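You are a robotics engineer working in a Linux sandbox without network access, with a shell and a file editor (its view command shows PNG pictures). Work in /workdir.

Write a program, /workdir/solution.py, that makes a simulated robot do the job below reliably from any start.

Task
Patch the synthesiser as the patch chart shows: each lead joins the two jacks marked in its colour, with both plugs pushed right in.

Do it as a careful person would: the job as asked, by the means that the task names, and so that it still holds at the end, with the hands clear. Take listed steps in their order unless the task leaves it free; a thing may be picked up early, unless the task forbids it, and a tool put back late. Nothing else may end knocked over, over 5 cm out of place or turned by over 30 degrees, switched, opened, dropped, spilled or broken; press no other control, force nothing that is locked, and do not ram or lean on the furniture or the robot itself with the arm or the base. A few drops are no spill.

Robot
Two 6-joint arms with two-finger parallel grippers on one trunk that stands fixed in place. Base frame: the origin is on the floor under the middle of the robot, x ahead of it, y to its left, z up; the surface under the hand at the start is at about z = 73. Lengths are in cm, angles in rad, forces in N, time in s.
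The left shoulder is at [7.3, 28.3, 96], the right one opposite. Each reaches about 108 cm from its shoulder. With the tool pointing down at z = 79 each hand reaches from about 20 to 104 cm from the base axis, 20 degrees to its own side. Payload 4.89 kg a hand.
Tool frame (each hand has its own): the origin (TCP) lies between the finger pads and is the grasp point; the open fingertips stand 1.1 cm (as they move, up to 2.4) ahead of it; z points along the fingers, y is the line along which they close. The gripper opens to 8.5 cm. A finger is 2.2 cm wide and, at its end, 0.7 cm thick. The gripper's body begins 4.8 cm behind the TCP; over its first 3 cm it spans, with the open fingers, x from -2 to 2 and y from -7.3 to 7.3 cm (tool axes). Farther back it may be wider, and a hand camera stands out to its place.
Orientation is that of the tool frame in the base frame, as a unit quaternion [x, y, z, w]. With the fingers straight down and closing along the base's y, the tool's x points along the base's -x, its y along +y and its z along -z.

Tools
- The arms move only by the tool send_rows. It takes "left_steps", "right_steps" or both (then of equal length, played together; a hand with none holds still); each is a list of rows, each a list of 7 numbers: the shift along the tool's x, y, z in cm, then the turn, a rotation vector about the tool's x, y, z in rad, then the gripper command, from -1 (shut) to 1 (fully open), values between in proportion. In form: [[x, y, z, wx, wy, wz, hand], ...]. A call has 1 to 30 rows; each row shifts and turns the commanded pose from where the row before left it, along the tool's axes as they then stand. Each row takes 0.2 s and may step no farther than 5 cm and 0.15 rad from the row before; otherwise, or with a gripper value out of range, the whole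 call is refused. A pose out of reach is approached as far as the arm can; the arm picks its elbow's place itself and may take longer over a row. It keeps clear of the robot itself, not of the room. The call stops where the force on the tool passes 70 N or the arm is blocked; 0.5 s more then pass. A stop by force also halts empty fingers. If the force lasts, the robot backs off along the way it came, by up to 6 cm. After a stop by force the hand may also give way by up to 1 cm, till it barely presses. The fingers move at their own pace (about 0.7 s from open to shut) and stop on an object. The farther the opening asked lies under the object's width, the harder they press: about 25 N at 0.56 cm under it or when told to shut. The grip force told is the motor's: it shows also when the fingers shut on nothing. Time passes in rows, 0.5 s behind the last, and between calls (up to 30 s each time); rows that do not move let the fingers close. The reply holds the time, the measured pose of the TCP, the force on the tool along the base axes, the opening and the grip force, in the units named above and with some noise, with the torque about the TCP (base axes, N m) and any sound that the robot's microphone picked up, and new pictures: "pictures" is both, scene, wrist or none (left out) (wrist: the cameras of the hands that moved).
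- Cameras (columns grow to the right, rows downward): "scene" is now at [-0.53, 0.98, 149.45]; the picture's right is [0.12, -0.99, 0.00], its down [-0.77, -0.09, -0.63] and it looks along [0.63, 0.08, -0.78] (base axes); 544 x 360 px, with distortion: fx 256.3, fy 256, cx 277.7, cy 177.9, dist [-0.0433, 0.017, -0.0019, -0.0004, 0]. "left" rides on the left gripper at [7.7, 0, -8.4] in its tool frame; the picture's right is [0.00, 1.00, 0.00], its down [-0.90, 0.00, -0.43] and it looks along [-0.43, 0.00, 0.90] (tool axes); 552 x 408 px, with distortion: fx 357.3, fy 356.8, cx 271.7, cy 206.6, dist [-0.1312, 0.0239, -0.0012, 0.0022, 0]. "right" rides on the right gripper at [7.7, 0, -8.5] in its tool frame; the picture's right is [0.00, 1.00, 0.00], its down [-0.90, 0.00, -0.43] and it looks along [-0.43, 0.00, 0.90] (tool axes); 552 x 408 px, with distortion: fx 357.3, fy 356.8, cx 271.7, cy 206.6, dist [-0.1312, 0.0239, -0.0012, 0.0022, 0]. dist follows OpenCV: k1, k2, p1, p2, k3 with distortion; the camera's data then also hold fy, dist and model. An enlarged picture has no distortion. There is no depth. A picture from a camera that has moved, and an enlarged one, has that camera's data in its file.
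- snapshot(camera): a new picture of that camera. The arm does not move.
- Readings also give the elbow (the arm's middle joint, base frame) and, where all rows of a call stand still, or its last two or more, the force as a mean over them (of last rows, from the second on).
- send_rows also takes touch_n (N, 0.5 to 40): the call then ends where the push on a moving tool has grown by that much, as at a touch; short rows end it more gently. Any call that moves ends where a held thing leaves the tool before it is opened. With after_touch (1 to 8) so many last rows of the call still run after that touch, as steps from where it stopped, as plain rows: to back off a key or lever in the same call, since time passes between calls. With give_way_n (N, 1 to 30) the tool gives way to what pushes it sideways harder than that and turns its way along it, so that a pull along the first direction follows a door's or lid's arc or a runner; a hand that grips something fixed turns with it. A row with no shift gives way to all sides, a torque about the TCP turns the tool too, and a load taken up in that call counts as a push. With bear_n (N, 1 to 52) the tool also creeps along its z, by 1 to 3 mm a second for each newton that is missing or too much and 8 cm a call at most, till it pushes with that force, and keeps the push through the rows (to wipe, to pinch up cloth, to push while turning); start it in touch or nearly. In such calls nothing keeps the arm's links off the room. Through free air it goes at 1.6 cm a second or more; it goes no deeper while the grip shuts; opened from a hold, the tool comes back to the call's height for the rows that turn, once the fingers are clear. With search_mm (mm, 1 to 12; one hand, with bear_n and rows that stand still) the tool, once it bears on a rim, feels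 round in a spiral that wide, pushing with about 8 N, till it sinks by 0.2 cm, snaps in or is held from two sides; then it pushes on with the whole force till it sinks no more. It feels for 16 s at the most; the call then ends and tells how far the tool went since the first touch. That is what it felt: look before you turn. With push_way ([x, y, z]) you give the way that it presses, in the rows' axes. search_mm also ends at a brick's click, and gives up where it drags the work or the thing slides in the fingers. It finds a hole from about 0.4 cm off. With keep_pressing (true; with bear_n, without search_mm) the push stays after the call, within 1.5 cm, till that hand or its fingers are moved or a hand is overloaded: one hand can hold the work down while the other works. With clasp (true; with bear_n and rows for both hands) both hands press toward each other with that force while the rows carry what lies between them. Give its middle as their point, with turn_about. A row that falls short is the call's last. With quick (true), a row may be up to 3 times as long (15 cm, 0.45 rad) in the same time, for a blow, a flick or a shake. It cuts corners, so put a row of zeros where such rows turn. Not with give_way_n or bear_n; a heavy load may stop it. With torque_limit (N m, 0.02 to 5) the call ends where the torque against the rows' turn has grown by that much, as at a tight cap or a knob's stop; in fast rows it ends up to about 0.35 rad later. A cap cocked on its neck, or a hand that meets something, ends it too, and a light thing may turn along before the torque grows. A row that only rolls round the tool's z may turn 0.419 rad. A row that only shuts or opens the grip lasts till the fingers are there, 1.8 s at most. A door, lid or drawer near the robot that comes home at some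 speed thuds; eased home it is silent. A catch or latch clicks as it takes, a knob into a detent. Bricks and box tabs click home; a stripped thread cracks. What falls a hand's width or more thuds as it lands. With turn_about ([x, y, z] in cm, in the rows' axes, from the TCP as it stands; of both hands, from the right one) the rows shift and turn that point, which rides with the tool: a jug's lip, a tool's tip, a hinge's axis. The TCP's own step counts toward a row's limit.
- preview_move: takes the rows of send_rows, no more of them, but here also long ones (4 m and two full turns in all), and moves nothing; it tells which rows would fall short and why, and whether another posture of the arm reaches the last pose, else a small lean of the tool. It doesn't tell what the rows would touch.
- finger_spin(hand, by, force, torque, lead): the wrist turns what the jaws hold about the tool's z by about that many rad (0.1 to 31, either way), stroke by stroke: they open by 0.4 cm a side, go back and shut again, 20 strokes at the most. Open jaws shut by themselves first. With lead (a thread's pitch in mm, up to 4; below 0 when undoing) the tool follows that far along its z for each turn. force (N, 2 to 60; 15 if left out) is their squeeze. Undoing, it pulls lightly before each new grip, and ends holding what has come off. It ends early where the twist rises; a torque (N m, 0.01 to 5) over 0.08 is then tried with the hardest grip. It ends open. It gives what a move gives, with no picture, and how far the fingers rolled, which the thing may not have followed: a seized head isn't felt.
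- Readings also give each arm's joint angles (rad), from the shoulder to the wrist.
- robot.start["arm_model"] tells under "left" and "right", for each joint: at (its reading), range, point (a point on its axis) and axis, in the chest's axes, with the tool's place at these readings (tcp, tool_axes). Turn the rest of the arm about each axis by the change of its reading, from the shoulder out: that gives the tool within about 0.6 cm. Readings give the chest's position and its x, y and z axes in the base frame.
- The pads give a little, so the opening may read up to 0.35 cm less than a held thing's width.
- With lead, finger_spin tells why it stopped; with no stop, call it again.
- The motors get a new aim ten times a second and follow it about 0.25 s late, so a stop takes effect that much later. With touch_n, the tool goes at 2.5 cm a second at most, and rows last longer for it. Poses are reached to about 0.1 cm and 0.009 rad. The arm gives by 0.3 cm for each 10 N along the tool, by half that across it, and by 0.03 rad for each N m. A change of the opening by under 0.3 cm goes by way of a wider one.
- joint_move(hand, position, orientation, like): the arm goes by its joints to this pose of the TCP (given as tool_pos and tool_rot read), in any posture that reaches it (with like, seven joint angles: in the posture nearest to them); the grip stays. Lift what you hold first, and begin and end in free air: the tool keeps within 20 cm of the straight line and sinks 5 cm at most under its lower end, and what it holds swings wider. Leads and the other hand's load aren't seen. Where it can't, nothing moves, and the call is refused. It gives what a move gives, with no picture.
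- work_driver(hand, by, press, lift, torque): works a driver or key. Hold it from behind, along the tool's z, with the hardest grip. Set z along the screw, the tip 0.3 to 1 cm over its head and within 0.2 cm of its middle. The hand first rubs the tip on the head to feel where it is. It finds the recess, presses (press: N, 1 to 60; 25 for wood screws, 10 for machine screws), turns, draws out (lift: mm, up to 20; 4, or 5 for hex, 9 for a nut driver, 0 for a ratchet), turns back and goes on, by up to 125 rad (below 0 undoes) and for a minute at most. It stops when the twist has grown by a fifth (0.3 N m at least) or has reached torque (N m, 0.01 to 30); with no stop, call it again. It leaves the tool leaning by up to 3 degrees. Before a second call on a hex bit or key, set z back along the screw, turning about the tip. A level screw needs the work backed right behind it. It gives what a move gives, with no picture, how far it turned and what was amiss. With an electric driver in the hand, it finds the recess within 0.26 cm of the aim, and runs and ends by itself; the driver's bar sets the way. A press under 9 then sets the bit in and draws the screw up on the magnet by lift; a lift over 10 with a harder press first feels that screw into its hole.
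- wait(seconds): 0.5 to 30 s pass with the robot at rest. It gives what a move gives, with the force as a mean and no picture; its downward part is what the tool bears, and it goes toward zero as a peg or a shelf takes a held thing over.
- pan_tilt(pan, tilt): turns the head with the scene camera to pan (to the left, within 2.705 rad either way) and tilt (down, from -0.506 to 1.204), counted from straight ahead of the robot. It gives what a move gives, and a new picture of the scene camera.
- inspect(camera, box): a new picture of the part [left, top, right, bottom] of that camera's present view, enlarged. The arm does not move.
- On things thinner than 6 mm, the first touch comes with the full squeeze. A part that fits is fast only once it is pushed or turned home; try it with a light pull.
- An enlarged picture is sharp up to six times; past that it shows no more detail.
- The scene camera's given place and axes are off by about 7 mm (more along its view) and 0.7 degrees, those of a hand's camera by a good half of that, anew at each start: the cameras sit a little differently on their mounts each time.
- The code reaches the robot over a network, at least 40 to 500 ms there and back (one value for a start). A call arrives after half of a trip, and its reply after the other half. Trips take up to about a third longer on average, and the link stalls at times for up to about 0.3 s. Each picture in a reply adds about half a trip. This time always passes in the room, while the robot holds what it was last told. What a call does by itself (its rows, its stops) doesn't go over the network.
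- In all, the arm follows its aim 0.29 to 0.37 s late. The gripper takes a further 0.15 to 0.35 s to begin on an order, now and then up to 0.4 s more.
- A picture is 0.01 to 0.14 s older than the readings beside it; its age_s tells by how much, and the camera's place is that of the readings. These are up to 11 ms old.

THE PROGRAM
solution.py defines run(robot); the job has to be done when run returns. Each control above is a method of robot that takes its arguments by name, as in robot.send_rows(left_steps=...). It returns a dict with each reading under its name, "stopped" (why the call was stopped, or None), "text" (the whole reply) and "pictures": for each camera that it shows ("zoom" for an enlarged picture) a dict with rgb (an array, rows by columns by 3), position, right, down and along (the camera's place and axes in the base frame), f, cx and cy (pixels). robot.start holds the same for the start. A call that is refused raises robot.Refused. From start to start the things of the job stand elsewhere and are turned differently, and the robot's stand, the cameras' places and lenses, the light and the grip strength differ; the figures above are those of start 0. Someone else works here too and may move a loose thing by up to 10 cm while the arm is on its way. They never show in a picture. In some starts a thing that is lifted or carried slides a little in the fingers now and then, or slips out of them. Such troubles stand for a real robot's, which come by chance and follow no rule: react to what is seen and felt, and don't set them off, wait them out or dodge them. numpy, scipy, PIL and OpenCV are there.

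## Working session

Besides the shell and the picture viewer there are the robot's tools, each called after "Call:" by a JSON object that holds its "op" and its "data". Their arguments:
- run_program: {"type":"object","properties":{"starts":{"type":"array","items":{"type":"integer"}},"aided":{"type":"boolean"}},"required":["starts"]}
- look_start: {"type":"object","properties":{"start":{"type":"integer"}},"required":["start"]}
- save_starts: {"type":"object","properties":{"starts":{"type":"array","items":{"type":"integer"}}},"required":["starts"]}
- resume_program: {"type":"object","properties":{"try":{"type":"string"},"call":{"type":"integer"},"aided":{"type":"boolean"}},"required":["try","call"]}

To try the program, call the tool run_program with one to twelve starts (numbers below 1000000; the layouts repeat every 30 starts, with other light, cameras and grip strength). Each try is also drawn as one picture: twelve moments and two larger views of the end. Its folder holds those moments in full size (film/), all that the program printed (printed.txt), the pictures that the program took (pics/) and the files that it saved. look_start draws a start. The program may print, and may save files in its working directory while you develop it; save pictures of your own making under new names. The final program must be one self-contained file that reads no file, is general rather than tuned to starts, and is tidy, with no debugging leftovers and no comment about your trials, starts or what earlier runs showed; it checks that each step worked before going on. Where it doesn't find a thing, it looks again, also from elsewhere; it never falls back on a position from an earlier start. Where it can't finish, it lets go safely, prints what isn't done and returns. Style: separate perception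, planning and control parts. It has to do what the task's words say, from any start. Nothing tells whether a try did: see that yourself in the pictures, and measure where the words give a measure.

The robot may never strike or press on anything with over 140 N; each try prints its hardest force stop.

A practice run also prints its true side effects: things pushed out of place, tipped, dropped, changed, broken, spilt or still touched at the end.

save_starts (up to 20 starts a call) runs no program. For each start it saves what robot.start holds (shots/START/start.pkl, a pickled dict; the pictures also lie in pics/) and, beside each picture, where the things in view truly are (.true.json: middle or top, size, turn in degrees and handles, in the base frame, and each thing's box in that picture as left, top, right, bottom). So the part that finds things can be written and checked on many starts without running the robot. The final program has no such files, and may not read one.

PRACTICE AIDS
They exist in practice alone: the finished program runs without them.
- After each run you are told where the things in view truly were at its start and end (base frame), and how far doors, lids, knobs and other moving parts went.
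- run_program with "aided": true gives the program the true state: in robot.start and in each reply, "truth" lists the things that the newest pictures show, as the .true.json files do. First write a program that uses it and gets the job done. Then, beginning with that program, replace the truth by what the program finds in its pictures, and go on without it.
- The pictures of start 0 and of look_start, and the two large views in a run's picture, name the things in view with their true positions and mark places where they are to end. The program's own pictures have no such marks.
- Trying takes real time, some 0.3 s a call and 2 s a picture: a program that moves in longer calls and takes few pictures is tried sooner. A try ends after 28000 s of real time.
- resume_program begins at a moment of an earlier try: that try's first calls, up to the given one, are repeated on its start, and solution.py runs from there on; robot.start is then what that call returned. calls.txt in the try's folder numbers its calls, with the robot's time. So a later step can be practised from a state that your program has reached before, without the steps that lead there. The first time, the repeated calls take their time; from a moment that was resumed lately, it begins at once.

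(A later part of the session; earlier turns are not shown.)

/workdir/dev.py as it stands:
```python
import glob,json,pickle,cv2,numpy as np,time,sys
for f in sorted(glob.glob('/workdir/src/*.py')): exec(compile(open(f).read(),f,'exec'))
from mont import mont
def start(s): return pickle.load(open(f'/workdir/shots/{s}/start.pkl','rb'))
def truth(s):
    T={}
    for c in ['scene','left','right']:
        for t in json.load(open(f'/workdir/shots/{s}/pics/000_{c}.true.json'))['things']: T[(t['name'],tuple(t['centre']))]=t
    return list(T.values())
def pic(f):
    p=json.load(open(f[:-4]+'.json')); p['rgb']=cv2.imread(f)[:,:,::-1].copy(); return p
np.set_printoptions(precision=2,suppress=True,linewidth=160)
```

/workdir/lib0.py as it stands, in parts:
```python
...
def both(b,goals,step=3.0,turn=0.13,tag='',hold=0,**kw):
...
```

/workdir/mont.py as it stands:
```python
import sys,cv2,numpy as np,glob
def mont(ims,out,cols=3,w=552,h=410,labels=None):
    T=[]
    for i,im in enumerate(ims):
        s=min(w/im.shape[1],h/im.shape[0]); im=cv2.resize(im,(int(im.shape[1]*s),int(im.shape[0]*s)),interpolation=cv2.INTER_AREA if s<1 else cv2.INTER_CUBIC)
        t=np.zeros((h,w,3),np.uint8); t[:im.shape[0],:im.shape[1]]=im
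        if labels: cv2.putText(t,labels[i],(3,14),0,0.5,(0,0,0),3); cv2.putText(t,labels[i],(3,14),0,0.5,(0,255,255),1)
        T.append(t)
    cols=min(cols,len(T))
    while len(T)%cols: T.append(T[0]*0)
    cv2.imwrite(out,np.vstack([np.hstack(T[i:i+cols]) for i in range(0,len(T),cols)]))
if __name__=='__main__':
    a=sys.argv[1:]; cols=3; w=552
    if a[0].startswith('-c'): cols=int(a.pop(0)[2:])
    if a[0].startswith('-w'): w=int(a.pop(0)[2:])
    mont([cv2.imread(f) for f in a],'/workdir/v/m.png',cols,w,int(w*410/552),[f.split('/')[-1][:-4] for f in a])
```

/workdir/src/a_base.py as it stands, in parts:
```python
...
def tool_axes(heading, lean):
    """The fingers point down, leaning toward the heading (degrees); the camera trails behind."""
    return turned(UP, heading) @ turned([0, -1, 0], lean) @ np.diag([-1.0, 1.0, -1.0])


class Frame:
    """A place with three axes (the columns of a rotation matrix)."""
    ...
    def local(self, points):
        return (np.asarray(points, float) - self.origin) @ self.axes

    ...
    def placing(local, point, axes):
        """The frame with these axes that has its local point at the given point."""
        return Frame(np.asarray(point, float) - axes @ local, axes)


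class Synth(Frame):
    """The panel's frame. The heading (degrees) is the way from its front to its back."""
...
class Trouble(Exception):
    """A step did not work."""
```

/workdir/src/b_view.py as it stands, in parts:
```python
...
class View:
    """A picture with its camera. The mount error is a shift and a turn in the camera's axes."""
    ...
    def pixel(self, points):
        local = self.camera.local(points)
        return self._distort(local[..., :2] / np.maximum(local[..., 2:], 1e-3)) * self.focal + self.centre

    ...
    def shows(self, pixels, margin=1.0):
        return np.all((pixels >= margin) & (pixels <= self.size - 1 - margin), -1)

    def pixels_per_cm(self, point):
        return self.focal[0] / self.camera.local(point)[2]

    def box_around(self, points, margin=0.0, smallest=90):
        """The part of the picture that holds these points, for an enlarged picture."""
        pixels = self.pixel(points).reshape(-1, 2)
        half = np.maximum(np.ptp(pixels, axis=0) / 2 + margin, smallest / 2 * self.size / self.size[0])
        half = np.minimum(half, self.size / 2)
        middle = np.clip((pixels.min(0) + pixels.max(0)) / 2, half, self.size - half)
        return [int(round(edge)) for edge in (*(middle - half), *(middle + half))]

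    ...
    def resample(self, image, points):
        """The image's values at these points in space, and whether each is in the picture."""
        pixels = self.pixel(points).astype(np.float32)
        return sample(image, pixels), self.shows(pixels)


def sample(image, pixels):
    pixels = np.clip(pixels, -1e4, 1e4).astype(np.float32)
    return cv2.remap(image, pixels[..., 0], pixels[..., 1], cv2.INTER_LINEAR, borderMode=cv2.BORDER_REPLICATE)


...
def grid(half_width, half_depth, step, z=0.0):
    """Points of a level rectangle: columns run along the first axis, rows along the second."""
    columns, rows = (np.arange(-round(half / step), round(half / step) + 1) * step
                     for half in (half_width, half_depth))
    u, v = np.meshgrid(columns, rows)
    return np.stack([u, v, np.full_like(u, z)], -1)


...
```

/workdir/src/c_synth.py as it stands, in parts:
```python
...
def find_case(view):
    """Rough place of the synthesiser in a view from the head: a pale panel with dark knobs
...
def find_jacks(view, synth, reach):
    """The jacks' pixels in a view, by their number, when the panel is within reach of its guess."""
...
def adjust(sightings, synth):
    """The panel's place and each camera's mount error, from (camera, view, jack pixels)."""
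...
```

View /workdir/v/m.png

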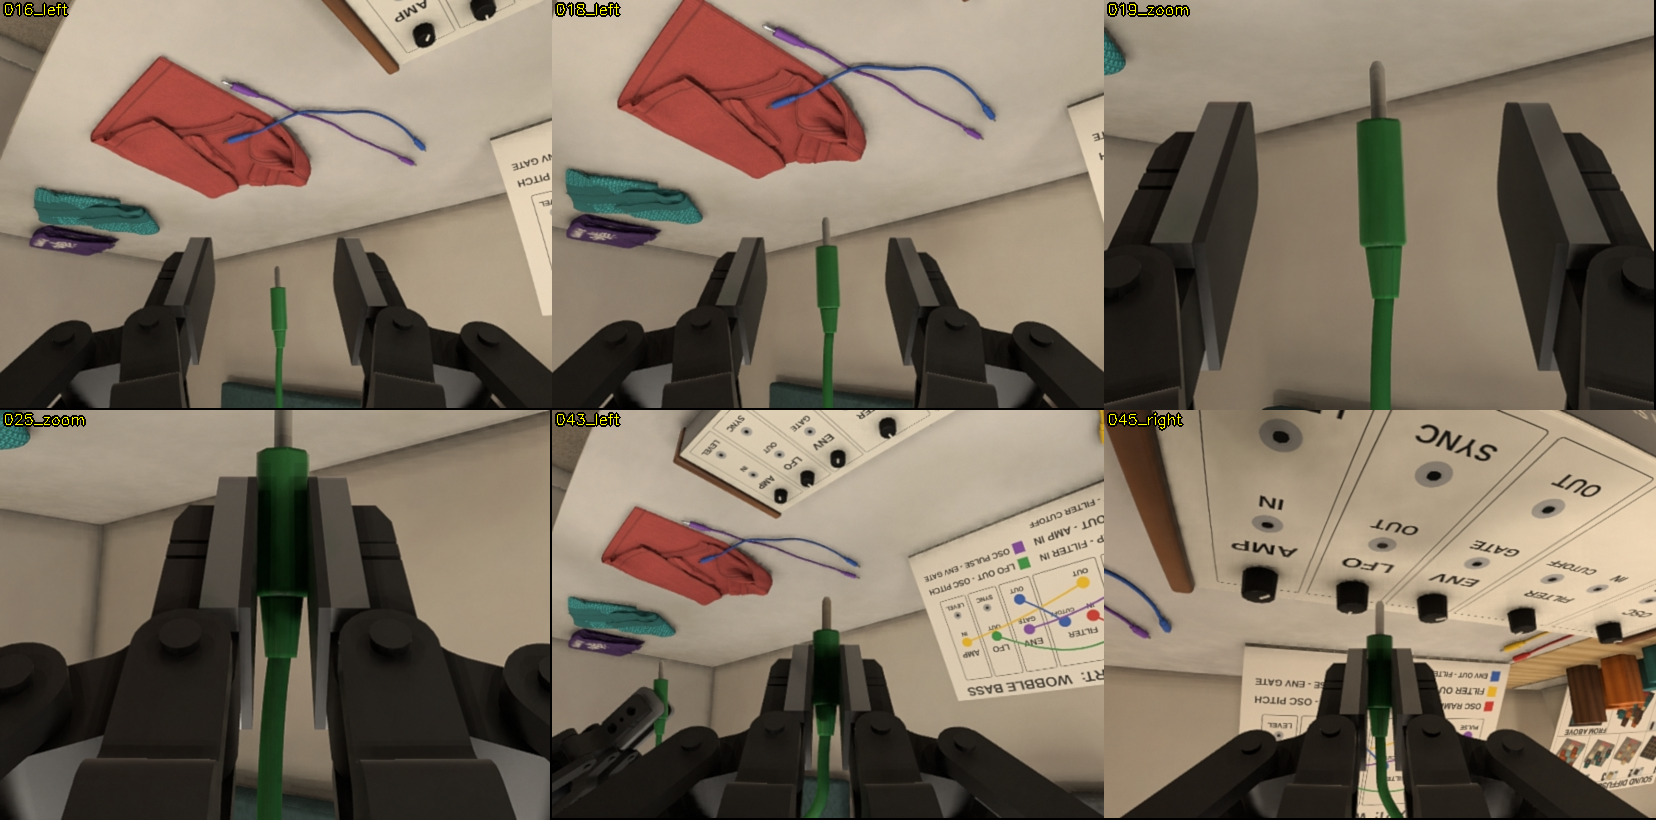

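```bash
cd /workdir && cat > t2.py <<'E'
from dev import *
S=pickle.load(open('synths.pkl','rb'))
for s in range(30):
    T=truth(s); sy=Synth(*S[s])
    out=f'{s:2d} ({S[s][0]:.0f},{S[s][1]:.0f},{S[s][2]:.0f}) '
    for c in ['red','yellow','blue','green','purple']:
        P=sorted([sy.local(t['centre']) for t in T if t['name']==c+' patch plug'],key=lambda p:p[1])
        out+=c[0]+':'+''.join(f'({p[0]:.0f},{p[1]:.0f})' for p in P)+' '
    ch=[t for t in T if 'chart' in t['name']]
    print(out, [(sy.local(t['centre']).round(0).tolist()) for t in ch][:1])
print({t['name'] for t in truth(0)})
print([t for t in truth(0) if 'chart' in t['name']])
E
python3 t2.py; cat runs/009_start15/solution.py | head -70
```

```text
 0 (58,9,-2) r:(-20,-1)(-26,31) y:(-25,-6)(-21,26) b:(42,11)(23,32) g:(27,-11)(16,20) p:(34,5)(26,37)  []
 1 (58,-1,8) r:(-25,-1)(-20,31) y:(-21,2)(-14,34) b:(23,26) g:(45,-14)(15,-9) p:(29,-9)(28,24)  []
 2 (57,-2,-22) r:(-28,-12)(-35,19) y:(-19,-19)(-28,13) b:(23,-0)(10,30) g:(25,1)(13,31) p:(32,3)(16,32)  []
 3 (73,-1,-10) r:(-21,-22)(-27,10) y:(-19,-14)(-24,18) b:(14,-13)(6,19) g:(23,-14)(21,18) p:(32,-10)(29,23)  []
 4 (80,0,8) r:(-25,-4)(-15,28) y:(-12,-13)(-12,20) b:(7,-18)(15,13) g:(20,-21)(21,12) p:(30,-18)(30,15)  []
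 5 (54,3,-8) r:(-23,-4)(-23,29) y:(-16,-17)(-10,15) b:(17,-14)(19,19) g:(25,-11)(15,21) p:(29,-9)(32,24)  []
 6 (64,4,5) r:(-14,18) y:(-7,17) b:(18,-13)(23,20) g:(33,12) p:(27,-13)(38,18)  []
 7 (70,7,-8) r:(-25,-20)(-30,13) y:(-20,-17)(-20,16) b:(20,-13)(31,17) g:(26,-13)(20,19) p:(31,1)(17,31)  []
 8 (59,4,-2) r:(-25,-8)(-27,25) y:(-9,-13)(-16,19) b:(23,-6)(19,27) g:(26,-9)(23,23) p:(30,-8)(33,25)  []
 9 (51,4,0) r:(-25,-12)(-27,21) y:(-21,-11)(-17,22) b:(21,-12)(19,21) g:(25,-11)(25,22) p:(19,-1)(27,31)  []
10 (63,3,8) r:(-24,0)(-13,31) y:(-24,-8)(-20,25) b:(16,-18)(23,14) g:(23,-17)(37,11) p:(31,-13)(29,20)  []
11 (64,9,5) r:(-16,-12)(-14,21) y:(-7,-14)(-8,19) b:(19,-13)(20,20) g:(24,-18)(26,15) p:(26,-10)(30,22)  []
12 (63,-7,-15) r:(-20,-26)(-27,6) y:(-15,-24)(-24,7) b:(23,-2)(16,30) g:(27,-16)(20,17) p:(30,-12)(28,21)  []
13 (67,2,2) r:(-18,-19)(-15,14) y:(-23,-18)(-22,15) b:(5,-15)(14,17) g:(23,-12)(20,20) p:(20,-20)(19,13)  []
14 (58,-8,8) r:(-26,9)(-19,41) y:(-22,-4)(-19,29) b:(19,-4)(28,28) g:(21,20) p:(29,3)(31,36)  []
15 (77,-8,-5) r:(-11,-15)(-17,17) y:(-16,-21)(-21,11) b:(16,-16)(5,15) g:(10,-18)(12,15) p:(29,-15)(26,18)  []
16 (56,8,8) r:(-27,-12)(-23,20) y:(-18,-14)(-16,18) b:(12,-19)(23,12) g:(22,-19)(27,14) p:(28,-20)(32,13)  []
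17 (49,9,5) r:(-21,2)(-20,35) y:(-21,-5)(-14,27) b:(22,-10)(19,23) g:(25,-10)(29,22) p:(30,-15)(32,18)  []
18 (63,13,-2) r:(-22,-11)(-24,22) y:(-10,-20)(-20,12) b:(18,-17)(16,16) g:(14,-17)(11,16) p:(28,-8)(34,25)  []
19 (56,8,-2) r:(-18,-16)(-16,17) y:(-22,-8)(-16,24) b:(19,-12)(14,21) g:(25,-9)(30,23) p:(29,-4)(35,28)  []
20 (57,1,-2) r:(-20,-4)(-29,27) y:(-22,-20)(-23,13) b:(7,-17)(10,15) g:(15,-15)(4,16) p:(34,-18)(28,15)  []
21 (60,-6,10) r:(-28,-5)(-20,26) y:(-22,-2)(-12,29) b:(24,-5)(30,27) g:(20,-13)(21,20) p:(27,-14)(36,18)  []
22 (57,7,-10) r:(-23,-18)(-29,14) y:(-20,-14)(-26,18) b:(23,-9)(15,23) g:(26,-7)(19,25) p:(31,6)(18,37)  []
23 (64,4,2) r:(-26,-14)(-25,19) y:(-13,-16)(-11,17) b:(16,-13)(17,20) g:(20,-14)(21,19) p:(31,-3)(31,29)  []
24 (58,5,0) r:(-25,-3)(-24,30) y:(-23,-12)(-15,20) b:(21,-17)(19,16) g:(25,-8)(22,25) p:(41,-16)(30,15)  []
25 (65,-1,0) r:(-25,-6)(-26,27) y:(-7,-12)(-12,20) b:(22,-10)(15,22) g:(26,-11)(26,21) p:(38,-13)(31,19)  []
26 (69,-2,-5) r:(-26,-16)(-29,17) y:(-11,-19)(-13,14) b:(12,-13)(8,19) g:(26,-9)(21,23) p:(18,-9)(29,21)  []
27 (63,-1,-12) r:(-21,-22)(-26,10) y:(-13,-19)(-20,13) b:(24,-9)(16,23) g:(28,-7)(28,26) p:(36,-9)(23,21)  []
28 (55,8,-8) r:(-25,-1)(-23,32) y:(-21,-2)(-31,28) b:(22,-4)(15,28) g:(30,-10)(24,22) p:(30,0)(33,33)  []
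29 (62,7,-5) r:(-28,-5)(-19,26) y:(-21,-8)(-24,25) b:(21,-3)(16,30) g:(26,-7)(23,26) p:(31,-8)(26,24)  []
{'blue patch plug', 'synthesiser oscillator knob', 'yellow patch lead', 'red patch lead', 'yellow patch plug', 'green patch plug', 'purple patch lead', 'blue patch lead', 'green patch lead', 'red patch plug', 'purple patch plug'}
[]
import sys; sys.path.insert(0,'/workdir')
from lib0 import *
def run(robot):
    b=Bot(robot)
    c=np.array([77.3,-7.4,78]); u=unit([-0.087,-0.996,0]); v=np.cross(up,u)
    b.move('left',[50,20,105])
    R=frame(-up,-v)
    q=c+16.6*u
    b.move('right',q+up*6,R,g=-0.4,hold=2)
    b.move('right',q+up*3.4,R,pictures='wrist')
    b.move('right',q+up*1.5,R,touch_n=4,step=0.2,tag='touch')
    print(b.pose('right')[0])
    b.move('right',g=-1,hold=0,pictures='wrist')
    q=b.pose('right')[0]
    for h in (0.5,1.0,1.5,2.0,2.5):
        Rh=Rot.from_rotvec(-v*h/34).as_matrix()
        piv=c-17.2*u-5*up
        r=b.move('right',piv+Rh@(q-piv),Rh@R,step=0.25,hold=3,tag='lift')
        print(r['right_torque'])
    b.zoom('scene',[210,125,330,215],'synth')
    p,a=plugs(robot.start['truth'],'blue')[0]
    a[2]=0;a=unit(a)
    R=grasp_rot(a,-30)
    def tcp(c,h): 
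        corner=np.array([c[0],c[1],73+h]); return corner-R@np.array([1.1,0,2.4])
    b.move('left',tcp(p,12),R,g=-0.4,hold=2,pictures='both')
    b.move('left',tcp(p,1),R)
    b.move('left',tcp(p,-1),R,touch_n=4,step=0.2,tag='touch')
    b.move('left',g=-1,hold=0)
    q=b.pose('left')[0]
    b.move('left',q+up*2,R,pictures='both',hold=2)
    for i in range(1,7):
        r=b.move('left',q+up*(2+1*i)+a*3*i-u*4*i,R,step=1,touch_n=6,hold=2,tag='pull')
        print(r['right_force'])
        if i%2==0: b.zoom('scene',[210,125,330,215],'synth')
        if r['stopped']: break
    b.move('left',[55,5,118],hold=3,pictures='scene')
    b.save()
```

```bash
cd /workdir && cat > src/m_arms.py <<'E'


# ======================================================================================
# Control: arms and cameras
# ======================================================================================

ROW_SECONDS, MOST_ROWS = 0.2, 30
SHUT = 0.0


def shares_of_way(count, eased):
    shares = np.linspace(0.0, 1.0, count + 1)
    return shares * shares * (3 - 2 * shares) if eased else shares


def rows_between(start, goal, shares):
    """Steps, in the tool's own axes, along the straight way from one pose to another."""
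    spin = Rotation.from_matrix(start.axes.T @ goal.axes).as_rotvec()
    return [[*((goal.origin - start.origin) * (after - before) @ start.axes
               @ Rotation.from_rotvec(spin * before).as_matrix()), *(spin * (after - before))]
            for before, after in zip(shares, shares[1:])]


class Arms:
    """Moves the hands and keeps their newest readings."""

    def __init__(self, robot):
        self.robot, self.readings = robot, dict(robot.start)
        self.opening = {hand: SHUT if self.readings[f"{hand}_gripper_force"] > 5 else min(self.gap(hand), WIDEST_GAP)
                        for hand in HANDS}

    def pose(self, hand):
        return Frame(self.readings[f"{hand}_tool_pos"],
                     Rotation.from_quat(self.readings[f"{hand}_tool_rot"]).as_matrix())

    def gap(self, hand):
        return self.readings[f"{hand}_finger_gap"]

    def force(self, hand):
        return np.array(self.readings[f"{hand}_force"])

    def holds_plug(self, hand):
        return self.opening[hand] == SHUT and abs(self.gap(hand) - 2 * BARREL_RADIUS) < 0.25

    def wait(self, seconds):
        self.readings.update(self.robot.wait(seconds=seconds))

    def set_opening(self, hand, opening):
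        self.opening[hand] = opening
        self._send({hand: [[0.0] * 6]})

    def move(self, *stages, speed=22.0, eased=False, rest=0.0, touch=None):
        """Pass through the stages, each a pose for one hand or both. With touch (N) the move ends
        at a push that large, and tells whether it did; any other stop is a trouble."""
        poses = {hand: self.pose(hand) for stage in stages for hand in stage}
        rows = {hand: [] for hand in poses}
        for stage in stages:
            goals = {**poses, **stage}
            seconds = max(max(np.linalg.norm(goals[hand].origin - pose.origin) / speed,
                              Rotation.from_matrix(pose.axes.T @ goals[hand].axes).magnitude() / 0.7)
                          for hand, pose in poses.items())
            shares = shares_of_way(int(seconds * (1.5 if eased else 1.0) / ROW_SECONDS) + 1, eased)
            for hand, pose in poses.items():
                rows[hand] += rows_between(pose, goals[hand], shares)
            poses = goals
        still = [[0.0] * 6] * round(rest / ROW_SECONDS)
        stopped = self._send({hand: steps + still for hand, steps in rows.items()}, touch)
        if stopped and touch and "as much as was asked" in stopped:
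            return True
        if stopped:
            raise Trouble(f"the move stopped: {stopped}")
        for hand, goal in poses.items():
            if np.linalg.norm(self.pose(hand).origin - goal.origin) > 2.0:
                raise Trouble(f"the {hand} hand fell short of its goal")
        return False

    def _send(self, rows, touch=None):
        for first in range(0, max(map(len, rows.values())), MOST_ROWS):
            orders = {f"{hand}_steps": [[*map(float, step), float(2 * self.opening[hand] / WIDEST_GAP - 1)]
                                        for step in steps[first:first + MOST_ROWS]] for hand, steps in rows.items()}
            reply = self.robot.send_rows(**orders, **({"touch_n": touch} if touch else {}))
            self.readings.update(reply)
            if reply["stopped"]:
                return reply["stopped"]
        return None


class Eyes:
    """Takes pictures and corrects them by what is known of each camera."""

    def __init__(self, robot, arms):
        self.robot, self.arms = robot, arms
        self.mount_error = {camera: np.zeros(6) for camera in (*HANDS, "scene")}
        self.white = {camera: np.ones(3) for camera in (*HANDS, "scene")}
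        self.sample = {camera: (robot.start["pictures"][camera], arms.pose(camera) if camera in HANDS else None)
                       for camera in (*HANDS, "scene")}

    def _view(self, camera, picture):
        return View(picture, self.mount_error[camera], self.white[camera])

    def look(self, camera):
        return self._view(camera, self.robot.snapshot(camera=camera)["pictures"][camera])

    def look_closely(self, camera, points, margin=0.0):
        """An enlarged picture of the points, with a margin in cm."""
        picture, pose_then = self.sample[camera]
        view, points = self._view(camera, picture), np.asarray(points, float)
        if pose_then is not None:
            points = pose_then.at(self.arms.pose(camera).local(points))
        box = view.box_around(points, margin * view.pixels_per_cm(points.mean(0)))
        return self._view(camera, self.robot.inspect(camera=camera, box=box)["pictures"]["zoom"])
E
cat > build.py <<'E'
import glob,sys
src=''.join(open(f).read() for f in sorted(glob.glob('/workdir/src/*.py')))
if len(sys.argv)>1:
    src=src.replace('\ndef run(robot)','\ndef run_final(robot)')
    for f in sys.argv[1:]: src+='\n\n'+open(f).read()
open('/workdir/solution.py','w').write(src)
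E
mkdir -p exp && cat > exp/survey.py <<'E'
def run(robot):
    import pickle
    arms=Arms(robot); eyes=Eyes(robot,arms); D={}
    synth=find_case(View(robot.start['pictures']['scene']))
    def cam(p,axes): return Frame.placing(CAMERA_PLACE,p,axes)
    TIP=np.array([1.94,0,4.03])
    arms.move({h:Frame([52,SIDE[h]*45,112],tool_axes(0,0)) for h in HANDS})
    D['scene']=eyes.look('scene')
    D['chart']=eyes.look_closely('scene',synth.at([[-24,18,-5],[24,18,-5],[-24,38,20],[24,38,20]]))
    H=synth.heading
    arms.move({h:cam(synth.at([-SIDE[h]*21,-13,37]),tool_axes(H,-8)) for h in HANDS})
    for h in HANDS: D['near',h]=eyes.look(h)
    arms.move({h:Frame.placing(TIP,synth.at([-SIDE[h]*10,-9,14]),tool_axes(H-SIDE[h]*15,35)) for h in HANDS})
    for h in HANDS: D['front',h]=eyes.look(h)
    arms.move({h:Frame.placing(TIP,synth.at([-SIDE[h]*15,-5,9]),tool_axes(H-SIDE[h]*65,35)) for h in HANDS})
    for h in HANDS: D['side',h]=eyes.look(h)
    print(arms.readings['time_s'],[arms.readings[h+'_joint angles'] for h in HANDS])
    pickle.dump({k:v.picture for k,v in D.items()},open('views.pkl','wb'))
E
python3 build.py exp/survey.py
```

```text
(no output)
```

Call:
{"op": "run_program", "data": {"starts": [1,4,11,14], "aided": true}}

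```text
start 1: the program ran to its end; ended at 16 s after 12 calls; force stops 0; side effects: none; picture: runs/013_start1/film.png
truly, at the start (base frame, cm): red patch lead middle [69.9, 23.0, 73.2]; red patch plug middle [53.5, 23.3, 73.5], turned 92.0 degrees; red patch plug middle [86.3, 22.7, 73.5], turned -100.0 degrees; yellow patch lead middle [74.1, 18.4, 73.2]; yellow patch plug middle [57.8, 19.9, 73.5], turned -99.0 degrees; yellow patch plug middle [90.5, 17.0, 73.5], turned 86.0 degrees; blue patch lead middle [73.5, -13.0, 73.4]; blue patch plug middle [87.1, -21.0, 73.5], turned 71.0 degrees; green patch lead middle [55.2, -32.9, 73.7]; green patch plug middle [51.2, -17.8, 73.5], turned 30.0 degrees; green patch plug middle [50.3, -47.3, 73.6], turned 154.0 degrees; purple patch lead middle [69.0, -28.6, 73.2]; purple patch plug middle [52.8, -31.2, 73.5], turned -82.0 degrees; purple patch plug middle [85.2, -25.9, 73.5], turned 101.0 degrees; synthesiser oscillator knob middle [61.7, 9.3, 78.7], turned to 0.0 degrees (shut 0.0, open 280.0); synthesiser filter knob middle [62.6, 1.2, 78.7], turned to 140.0 degrees (shut 0.0, open 280.0)
truly, at the end (base frame, cm): red patch lead middle [69.9, 23.0, 73.2]; red patch plug middle [53.5, 23.3, 73.5], turned 92.0 degrees; red patch plug middle [86.3, 22.7, 73.5], turned -100.0 degrees; yellow patch lead middle [74.1, 18.4, 73.2]; yellow patch plug middle [57.8, 19.9, 73.5], turned -99.0 degrees; yellow patch plug middle [90.5, 17.0, 73.5], turned 86.0 degrees; blue patch lead middle [73.5, -13.0, 73.4]; blue patch plug middle [87.1, -21.0, 73.5], turned 71.0 degrees; green patch lead middle [55.2, -32.9, 73.7]; green patch plug middle [51.2, -17.8, 73.5], turned 30.0 degrees; green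 patch plug middle [50.3, -47.3, 73.6], turned 154.0 degrees; purple patch lead middle [69.0, -28.6, 73.2]; purple patch plug middle [52.8, -31.2, 73.5], turned -82.0 degrees; purple patch plug middle [85.2, -25.9, 73.5], turned 101.0 degrees; synthesiser amplifier knob middle [64.3, -14.2, 78.7], turned to 0.0 degrees (shut 0.0, open 280.0); synthesiser oscillator knob middle [61.7, 9.3, 78.7], turned to 0.0 degrees (shut 0.0, open 280.0)
truly, parts that move: synthesiser oscillator knob turns from 0 (shut) to 280 (open) degrees: 0 at the start, 0 to 0 on the way, 0 at the end; synthesiser filter knob turns from 0 (shut) to 280 (open) degrees: 140 at the start, 140 to 140 on the way, 140 at the end; synthesiser amplifier knob turns from 0 (shut) to 280 (open) degrees: 0 at the start, 0 to 0 on the way, 0 at the end; synthesiser modulator knob turns from 0 (shut) to 280 (open) degrees: 140 at the start, 140 to 140 on the way, 140 at the end; synthesiser envelope knob turns from 0 (shut) to 280 (open) degrees: 0 at the start, 0 to 0 on the way, 0 at the end
14.7 [[0.091, 0.129, 0.0, 2.358, 2.902, 1.103, -0.81], [-0.051, 0.168, 0.0, 2.211, 2.555, 0.977, -1.258]]

start 4: the program ran to its end; ended at 11 s after 12 calls; force stops 0; side effects: none; picture: runs/013_start4/film.png
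truly, at the start (base frame, cm): red patch lead middle [89.5, 21.6, 73.2]; red patch plug middle [73.3, 24.2, 73.5], turned 84.0 degrees; red patch plug middle [105.7, 19.0, 73.5], turned -108.0 degrees; yellow patch lead middle [82.0, 12.3, 73.2]; yellow patch plug middle [65.7, 10.3, 73.5], turned -85.0 degrees; yellow patch plug middle [98.2, 14.4, 73.5], turned 99.0 degrees; blue patch lead middle [79.1, -11.3, 73.2]; blue patch plug middle [62.8, -9.4, 73.5], turned 86.0 degrees; blue patch plug middle [95.4, -13.3, 73.5], turned -150.0 degrees; green patch lead middle [78.2, -20.3, 73.2]; green patch plug middle [61.9, -21.9, 73.5], turned 97.0 degrees; green patch plug middle [94.5, -18.8, 73.5], turned -87.0 degrees; purple patch lead middle [82.1, -29.6, 73.2]; purple patch plug middle [65.9, -31.8, 73.5], turned -85.0 degrees; purple patch plug middle [98.4, -27.3, 73.5], turned 100.0 degrees; synthesiser oscillator knob middle [83.6, 10.4, 78.7], turned to 0.0 degrees (shut 0.0, open 280.0)
truly, at the end (base frame, cm): red patch lead middle [89.5, 21.6, 73.2]; red patch plug middle [105.7, 19.0, 73.5], turned -108.0 degrees; yellow patch lead middle [82.0, 12.3, 73.2]; yellow patch plug middle [65.7, 10.3, 73.5], turned -85.0 degrees; yellow patch plug middle [98.2, 14.4, 73.5], turned 99.0 degrees; blue patch lead middle [79.1, -11.3, 73.2]; blue patch plug middle [62.8, -9.4, 73.5], turned 86.0 degrees; blue patch plug middle [95.4, -13.3, 73.5], turned -150.0 degrees; green patch lead middle [78.2, -20.3, 73.2]; green patch plug middle [61.9, -21.9, 73.5], turned 97.0 degrees; green patch plug middle [94.5, -18.8, 73.5], turned -87.0 degrees; purple patch lead middle [82.1, -29.6, 73.2]; purple patch plug middle [65.9, -31.8, 73.5], turned -85.0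 degrees; purple patch plug middle [98.4, -27.3, 73.5], turned 100.0 degrees; synthesiser amplifier knob middle [86.3, -13.1, 78.7], turned to 0.0 degrees (shut 0.0, open 280.0); synthesiser modulator knob middle [85.7, -8.6, 78.7], turned to 140.0 degrees (shut 0.0, open 280.0)
truly, parts that move: synthesiser oscillator knob turns from 0 (shut) to 280 (open) degrees: 0 at the start, 0 to 0 on the way, 0 at the end; synthesiser amplifier knob turns from 0 (shut) to 280 (open) degrees: 0 at the start, 0 to 0 on the way, 0 at the end; synthesiser modulator knob turns from 0 (shut) to 280 (open) degrees: 140 at the start, 140 to 140 on the way, 140 at the end
11.0 [[0.028, 0.511, 0.0, 1.77, 2.662, 1.073, -0.876], [-0.01, 0.609, 0.0, 1.546, 2.353, 0.986, -1.22]]

start 11: the program ran to its end; ended at 13 s after 12 calls; force stops 0; side effects: none; picture: runs/013_start11/film.png
truly, at the start (base frame, cm): red patch lead middle [67.3, 24.1, 73.3]; red patch plug middle [50.9, 23.0, 73.5], turned 100.0 degrees; red patch plug middle [83.6, 24.8, 73.5], turned -88.0 degrees; yellow patch lead middle [65.8, 16.5, 73.2]; yellow patch plug middle [49.5, 14.6, 73.5], turned -86.0 degrees; yellow patch plug middle [82.1, 18.4, 73.5], turned 98.0 degrees; blue patch lead middle [69.2, -10.6, 73.2]; blue patch plug middle [52.9, -11.8, 73.5], turned 97.0 degrees; blue patch plug middle [85.6, -9.4, 73.5], turned 173.0 degrees; green patch lead middle [64.8, -16.8, 73.2]; green patch plug middle [48.4, -17.3, 73.5], turned 93.0 degrees; green patch plug middle [81.2, -16.4, 73.5], turned -91.0 degrees; purple patch lead middle [72.7, -18.9, 73.2]; purple patch plug middle [56.3, -18.3, 73.5], turned -95.0 degrees; purple patch plug middle [89.1, -19.4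, 73.5], turned 89.0 degrees; red t-shirt middle [68.9, -39.7, 74.0]
truly, at the end (base frame, cm): red patch lead middle [67.3, 24.1, 73.3]; red patch plug middle [50.9, 23.0, 73.5], turned 100.0 degrees; red patch plug middle [83.6, 24.8, 73.5], turned -88.0 degrees; yellow patch lead middle [65.8, 16.5, 73.2]; yellow patch plug middle [49.5, 14.6, 73.5], turned -86.0 degrees; yellow patch plug middle [82.1, 18.4, 73.5], turned 98.0 degrees; blue patch lead middle [69.2, -10.6, 73.2]; blue patch plug middle [52.9, -11.8, 73.5], turned 97.0 degrees; blue patch plug middle [85.6, -9.4, 73.5], turned 173.0 degrees; green patch lead middle [64.8, -16.8, 73.2]; green patch plug middle [48.4, -17.3, 73.5], turned 93.0 degrees; green patch plug middle [81.2, -16.4, 73.5], turned -91.0 degrees; purple patch lead middle [72.7, -18.9, 73.2]; purple patch plug middle [56.3, -18.3, 73.5], turned -95.0 degrees; purple patch plug middle [89.1, -19.4, 73.5], turned 89.0 degrees; synthesiser amplifier knob middle [69.8, -3.2, 78.7], turned to 0.0 degrees (shut 0.0, open 280.0)
truly, parts that move: synthesiser amplifier knob turns from 0 (shut) to 280 (open) degrees: 0 at the start, 0 to 0 on the way, 0 at the end; synthesiser oscillator knob turns from 0 (shut) to 280 (open) degrees: 0 at the start, 0 to 0 on the way, 0 at the end; synthesiser modulator knob turns from 0 (shut) to 280 (open) degrees: 140 at the start, 140 to 140 on the way, 140 at the end
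12.1 [[-0.162, 0.171, 0.0, 2.236, 2.648, 1.002, -1.138], [0.155, 0.367, 0.0, 1.988, 2.681, 1.037, -0.979]]

start 14: the program ran to its end; ended at 11 s after 12 calls; force stops 0; side effects: none; picture: runs/013_start14/film.png
truly, at the start (base frame, cm): red patch lead middle [80.1, 18.3, 73.2]; red patch plug middle [63.8, 19.8, 73.5], turned 88.0 degrees; red patch plug middle [96.5, 16.8, 73.5], turned -104.0 degrees; yellow patch lead middle [68.1, 14.5, 73.2]; yellow patch plug middle [51.7, 13.9, 73.5], turned -92.0 degrees; yellow patch plug middle [84.5, 15.2, 73.5], turned 94.0 degrees; blue patch lead middle [73.1, -29.5, 73.3]; blue patch plug middle [57.0, -26.5, 73.5], turned 77.0 degrees; blue patch plug middle [89.4, -31.4, 73.5], turned -94.0 degrees; green patch lead middle [64.7, -28.3, 73.2]; green patch plug middle [80.8, -25.7, 73.5], turned -84.0 degrees; purple patch lead middle [81.6, -34.5, 73.2]; purple patch plug middle [65.2, -35.5, 73.5], turned -90.0 degrees; purple patch plug middle [97.9, -33.5, 73.5], turned 95.0 degrees; synthesiser oscillator knob middle [62.5, 4.0, 78.7], turned to 0.0 degrees (shut 0.0, open 280.0); synthesiser amplifier knob middle [65.7, -19.5, 78.7], turned to 0.0 degrees (shut 0.0, open 280.0)
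truly, at the end (base frame, cm): red patch lead middle [80.1, 18.3, 73.2]; red patch plug middle [96.5, 16.8, 73.5], turned -104.0 degrees; yellow patch lead middle [68.1, 14.5, 73.2]; yellow patch plug middle [84.5, 15.2, 73.5], turned 94.0 degrees; blue patch lead middle [73.1, -29.5, 73.3]; blue patch plug middle [89.4, -31.4, 73.5], turned -94.0 degrees; green patch lead middle [64.7, -28.3, 73.2]; green patch plug middle [48.5, -31.0, 73.5], turned 99.0 degrees; green patch plug middle [80.8, -25.7, 73.5], turned -84.0 degrees; purple patch lead middle [81.6, -34.5, 73.2]; purple patch plug middle [97.9, -33.5, 73.5], turned 95.0 degrees; synthesiser amplifier knob middle [65.7, -19.5, 78.7], turned to 0.0 degrees (shut 0.0, open 280.0); synthesiser oscillator knob middle [62.5, 4.0, 78.7], turned to 0.0 degrees (shut 0.0, open 280.0); synthesiser modulator knob middle [65.1, -14.9, 78.7], turned to 140.0 degrees (shut 0.0, open 280.0); synthesiser envelope knob middle [64.5, -10.3, 78.7], turned to 0.0 degrees (shut 0.0, open 280.0); synthesiser filter knob middle [63.6, -4.1, 78.7], turned to 140.0 degrees (shut 0.0, open 280.0)
truly, parts that move: synthesiser oscillator knob turns from 0 (shut) to 280 (open) degrees: 0 at the start, 0 to 0 on the way, 0 at the end; synthesiser amplifier knob turns from 0 (shut) to 280 (open) degrees: 0 at the start, 0 to 0 on the way, 0 at the end; synthesiser modulator knob turns from 0 (shut) to 280 (open) degrees: 140 at the start, 140 to 140 on the way, 140 at the end; synthesiser envelope knob turns from 0 (shut) to 280 (open) degrees: 0 at the start, 0 to 0 on the way, 0 at the end; synthesiser filter knob turns from 0 (shut) to 280 (open) degrees: 140 at the start, 140 to 140 on the way, 140 at the end
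10.9 [[0.244, 0.204, 0.0, 2.267, 2.941, 1.169, -0.665], [-0.195, 0.127, 0.0, 2.232, 2.436, 0.96, -1.435]]
```

```bash
cd /workdir; ls -la --time-style=full-iso runs/013*/ runs/014*/ runs/015*/ runs/016*/ | grep -E "views|calls|solution|runs"
```

```text
runs/013_start1/:
-rw-r--r--  1 agent agent     216 1970-01-01 00:00:00.000000000 +0000 calls.txt
-rw-r--r--  1 agent agent   19408 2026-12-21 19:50:43.545016721 +0000 solution.py
-rw-r--r--  1 agent agent 5229546 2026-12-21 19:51:12.070795285 +0000 views.pkl
runs/013_start11/:
-rw-r--r--  1 agent agent     213 1970-01-01 00:00:00.000000000 +0000 calls.txt
-rw-r--r--  1 agent agent   19408 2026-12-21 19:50:44.351662743 +0000 solution.py
-rw-r--r--  1 agent agent 5229546 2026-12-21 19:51:09.806795169 +0000 views.pkl
runs/013_start14/:
-rw-r--r--  1 agent agent     213 1970-01-01 00:00:00.000000000 +0000 calls.txt
-rw-r--r--  1 agent agent   19408 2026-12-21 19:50:44.556553501 +0000 solution.py
-rw-r--r--  1 agent agent 5229546 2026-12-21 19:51:08.602795107 +0000 views.pkl
runs/013_start4/:
-rw-r--r--  1 agent agent     213 1970-01-01 00:00:00.000000000 +0000 calls.txt
-rw-r--r--  1 agent agent   19408 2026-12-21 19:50:44.638523636 +0000 solution.py
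-rw-r--r--  1 agent agent 5229546 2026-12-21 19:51:08.834795119 +0000 views.pklls: cannot access 'runs/014*/': No such file or directory
ls: cannot access 'runs/015*/': No such file or directory
ls: cannot access 'runs/016*/': No such file or directory
```

```bash
cd /workdir && cat > t3.py <<'E'
from dev import *
ims=[];L=[]
for s in [1,11]:
    D=pickle.load(open(f'runs/013_start{s}/views.pkl','rb'))
    for k,p in D.items(): ims.append(p['rgb'][:,:,::-1]); L.append(f'{s} {k}')
mont(ims,'v/m.png',4,500,370,L)
print({k:(v if k!='rgb' else v.shape) for k,v in D['near','left'].items()})
print({k:(v if k!='rgb' else v.shape) for k,v in D['chart'].items()})
E
python3 t3.py
```

```text
{'position': array([ 49.78,  28.55, 115.14]), 'right': array([-0.09,  1.  ,  0.  ]), 'down': array([0.95, 0.08, 0.3 ]), 'along': array([ 0.3 ,  0.03, -0.95]), 'f': 357.3, 'cx': 271.7, 'cy': 206.6, 'fy': 356.8, 'dist': array([-0.13,  0.02, -0.  ,  0.  ,  0.  ]), 'model': 'radial', 'age_s': 0.024, 'rgb': (408, 552, 3)}
{'position': array([ -0.26,   0.4 , 149.76]), 'right': array([ 0.05, -1.  ,  0.  ]), 'down': array([-0.75, -0.04, -0.66]), 'along': array([ 0.66,  0.03, -0.75]), 'f': 1149.0, 'cx': 345.4, 'cy': 472.8, 'age_s': 0.034, 'rgb': (358, 544, 3)}
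```

View /workdir/v/m.png

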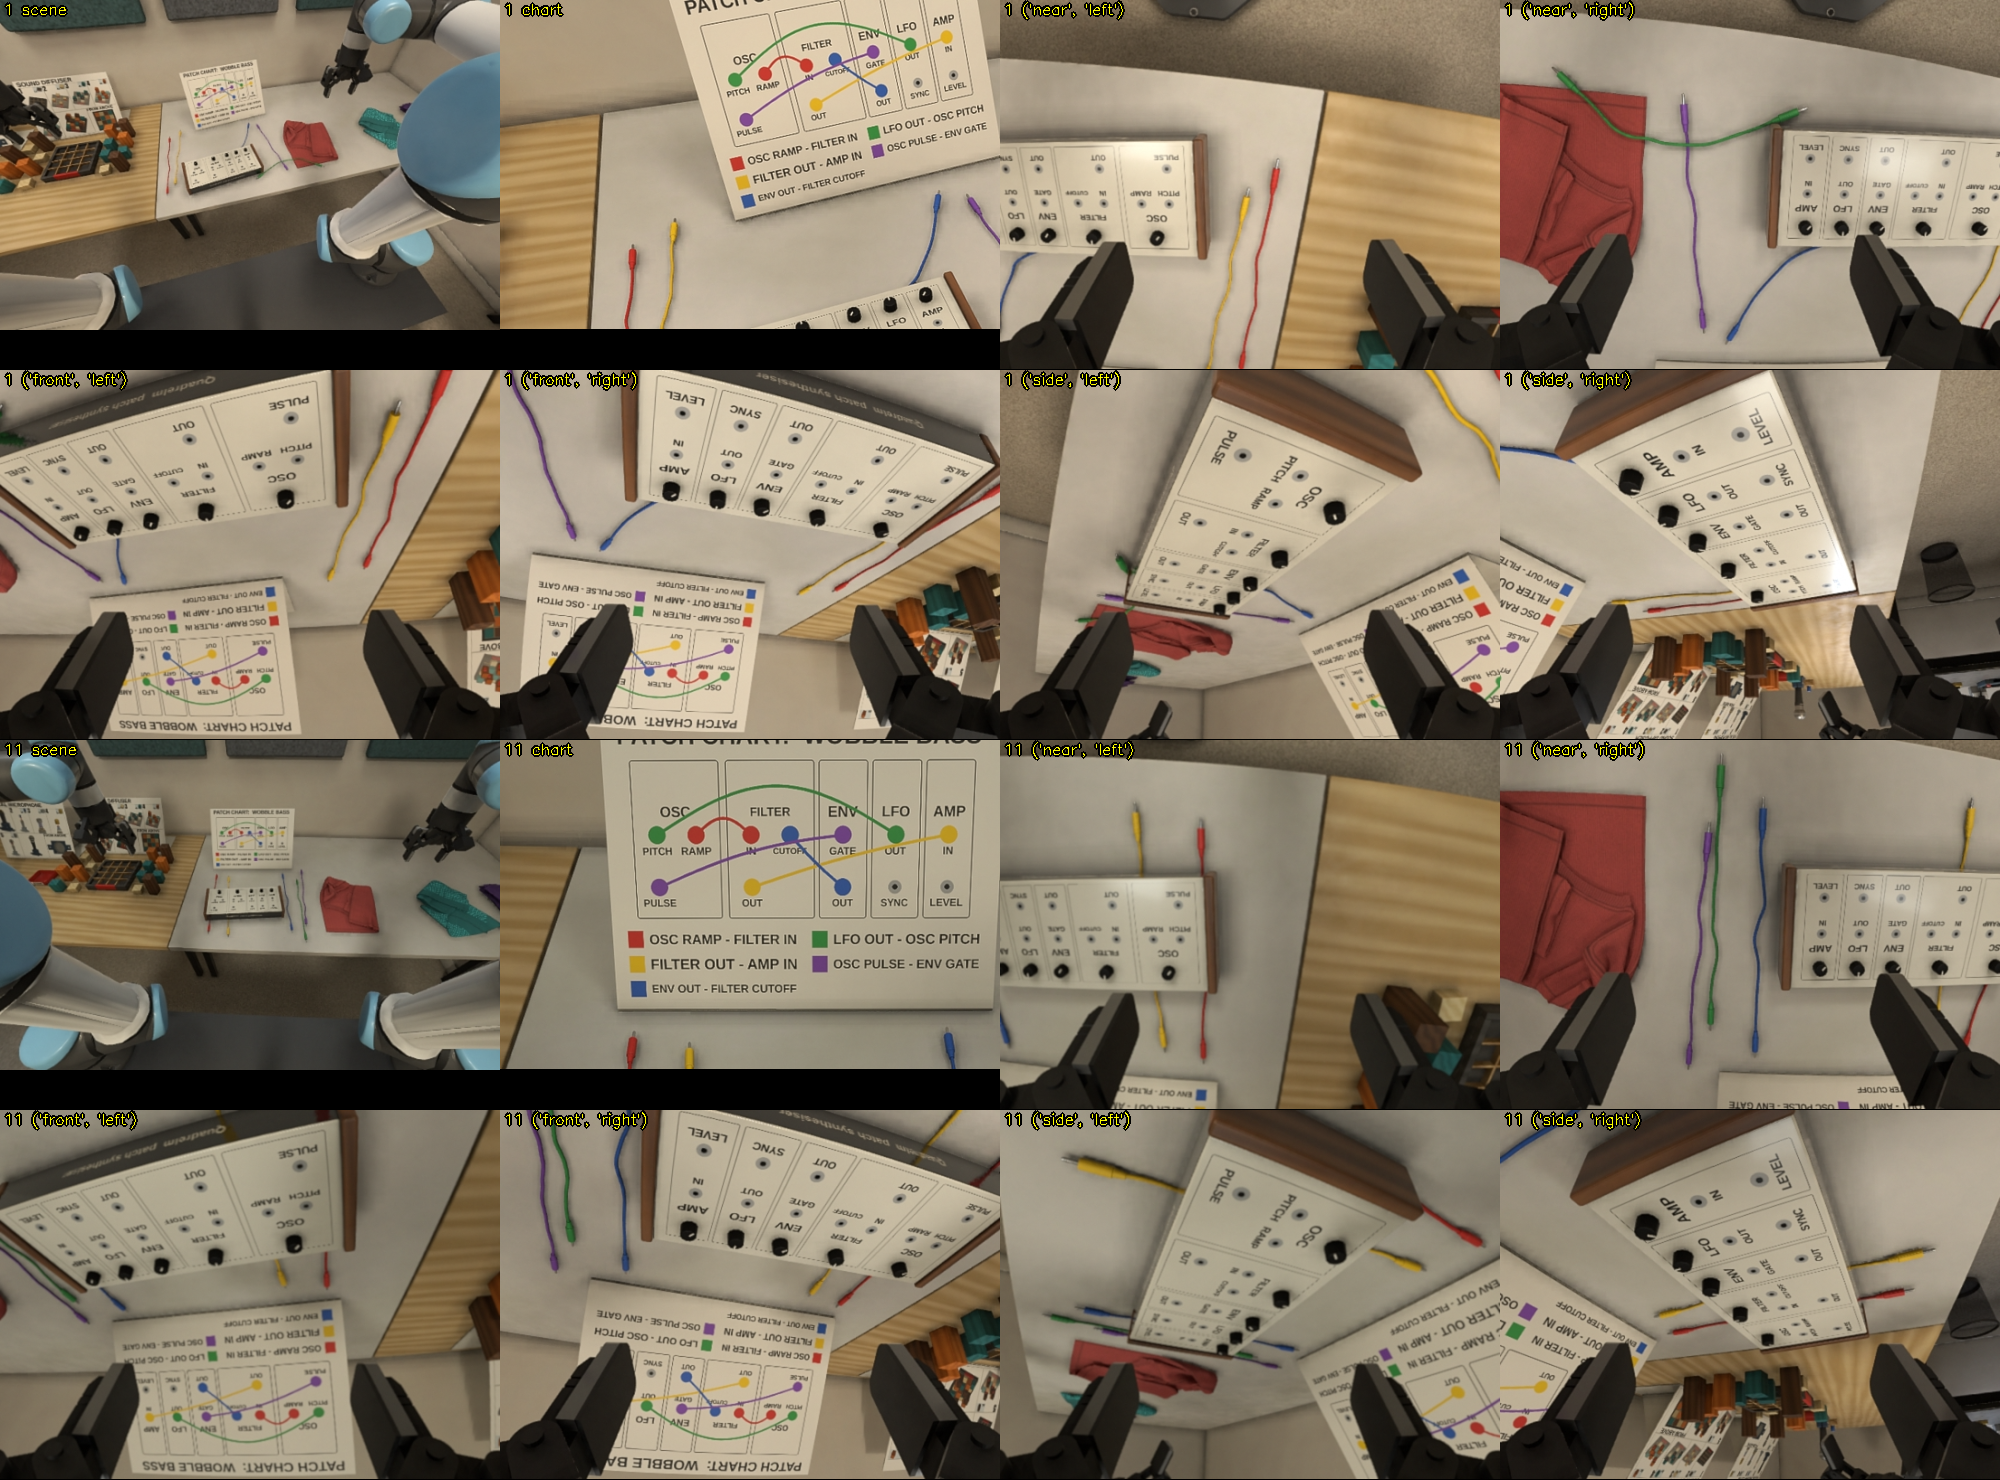

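```bash
cd /workdir && cat > t4.py <<'E'
from dev import *
for s in [1,4,11,14]:
    D=pickle.load(open(f'runs/013_start{s}/views.pkl','rb'))
    t=time.time(); synth=find_case(View(D['scene'])); t1=time.time()
    S=[]
    for h in HANDS:
        v=View(D['near',h]); S.append((h,v,find_jacks(v,synth,3.5)))
    sy,err,res=adjust(S,synth)
    for k in ['front','side']:
        for h in HANDS:
            v=View(D[k,h]); S.append((h,v,find_jacks(View(D[k,h],err[h]),sy,1.0)))
    t2=time.time()
    sy2,err2,res2=adjust(S,sy)
    print(s,[len(j) for _,_,j in S],synth.origin,synth.heading,sy.origin,round(sy.heading,2),round(res,3),sy2.origin,round(sy2.heading,2),round(res2,3),f'{t1-t:.1f} {t2-t1:.1f} {time.time()-t2:.1f}')
    print({h:(e[:3],np.degrees(e[3:])) for h,e in err2.items()})
    pickle.dump((sy2.origin,sy2.heading,err2),open(f'runs/013_start{s}/cal.pkl','wb'))
E
python3 t4.py
cat > t5.py <<'E'
from dev import *
S=pickle.load(open('synths.pkl','rb'))
import collections
R=collections.defaultdict(list)
for s in range(30):
    st=start(s); T=truth(s); sy=Synth(*S[s])
    for c in ['scene','left','right']:
        v=View(st['pictures'][c]); im=v.rgb.astype(np.float32)
        g=grid(26,14,0.5,-5.); ring=(np.abs(g[...,0])>20)|(np.abs(g[...,1])>12)
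        val,ok=v.resample(im,sy.at(g)); val=val[ok&ring]
        val=val[(val.min(1)>60)]
        if len(val)<200: continue
        w=np.median(val,0); R['white'].append(np.r_[w/w[1],w[1]])
        if c=='scene': continue
        hsv=cv2.cvtColor(im/w,cv2.COLOR_RGB2HSV)
        for t in T:
            if 'plug' not in t['name']: continue
            px=v.pixel(np.array(t['centre']))
            if not v.shows(px,8): continue
            x,y=px.round().astype(int); P=hsv[y-7:y+8,x-7:x+8].reshape(-1,3); P=P[P[:,2]>0.15]
            if len(P)<50: continue
            k=np.argsort(-P[:,1]*np.sqrt(P[:,2]))[:25]; m=P[k].copy(); m[:,0]=(m[:,0]+40)%360-40
            if np.median(m[:,1])>0.35: R[t['name']].append(np.median(m,0))
for k,v in R.items(): print(k,len(v)); print(np.percentile(v,[0,10,50,90,100],axis=0).T)
E
python3 t5.py
```

```text
1 [9, 10, 12, 12, 12, 12] [58.21 -1.35 78.  ] 7.5 [58.2  -2.24 78.03] 6.63 0.033 [58.45 -2.12 77.94] 6.42 0.062 0.8 1.2 0.3
{'left': (array([-0.  ,  0.09,  0.57]), array([-0.27,  0.01,  0.51])), 'right': (array([ 0.28,  0.24, -0.19]), array([-0.22, -0.08, -0.09]))}
4 [9, 10, 12, 12, 12, 12] [80.06  0.3  78.  ] 7.5 [80.07 -1.23 78.04] 6.39 0.019 [80.36 -1.03 77.97] 6.56 0.058 0.8 1.3 0.4
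{'left': (array([0.04, 0.11, 0.55]), array([-0.05,  0.36, -0.15])), 'right': (array([ 0.11,  0.31, -0.13]), array([-0.19, -0.1 , -0.08]))}
11 [10, 10, 12, 12, 12, 12] [64.33  8.61 78.  ] 5.0 [64.16  8.98 78.02] 4.65 0.029 [64.17  9.08 77.96] 5.03 0.061 0.9 1.1 0.4
{'left': (array([ 0.18, -0.51, -0.5 ]), array([-0.12,  0.02, -0.11])), 'right': (array([-0.21,  0.43,  0.73]), array([-0.14,  0.19, -0.37]))}
14 [10, 10, 12, 12, 12, 10] [58.22 -7.61 78.  ] 7.5 [59.36 -7.18 78.03] 7.92 0.014 [59.6  -7.41 77.98] 7.78 0.13 0.7 1.5 0.5
{'left': (array([-0.55,  0.19,  0.12]), array([-0.47,  0.19,  0.18])), 'right': (array([-0.06,  0.08,  0.19]), array([ 0.39, -0.13,  0.  ]))}
white 90
[[  1.01   1.05   1.09   1.12   1.22]
 [  1.     1.     1.     1.     1.  ]
 [  0.81   0.85   0.89   0.92   0.96]
 [ 85.85 126.35 154.49 172.65 252.41]]
red patch plug 49
[[1.04 1.54 2.06 2.7  3.33]
 [0.67 0.69 0.72 0.74 0.79]
 [0.78 0.89 0.98 1.05 1.12]]
yellow patch plug 49
[[46.58 47.41 47.95 48.7  49.73]
 [ 0.72  0.74  0.78  0.82  0.84]
 [ 1.05  1.11  1.19  1.24  1.34]]
blue patch plug 61
[[221.02 221.63 222.13 222.85 223.79]
 [  0.52   0.64   0.67   0.7    0.71]
 [  0.49   0.85   0.95   1.08   1.17]]
green patch plug 49
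[[131.3  132.33 133.28 134.2  136.19]
 [  0.52   0.54   0.56   0.58   0.59]
 [  0.65   0.72   0.78   0.87   0.99]]
purple patch plug 50
[[265.6  267.55 268.43 269.41 271.41]
 [  0.51   0.52   0.55   0.56   0.57]
 [  0.75   0.85   0.96   1.02   1.11]]
```

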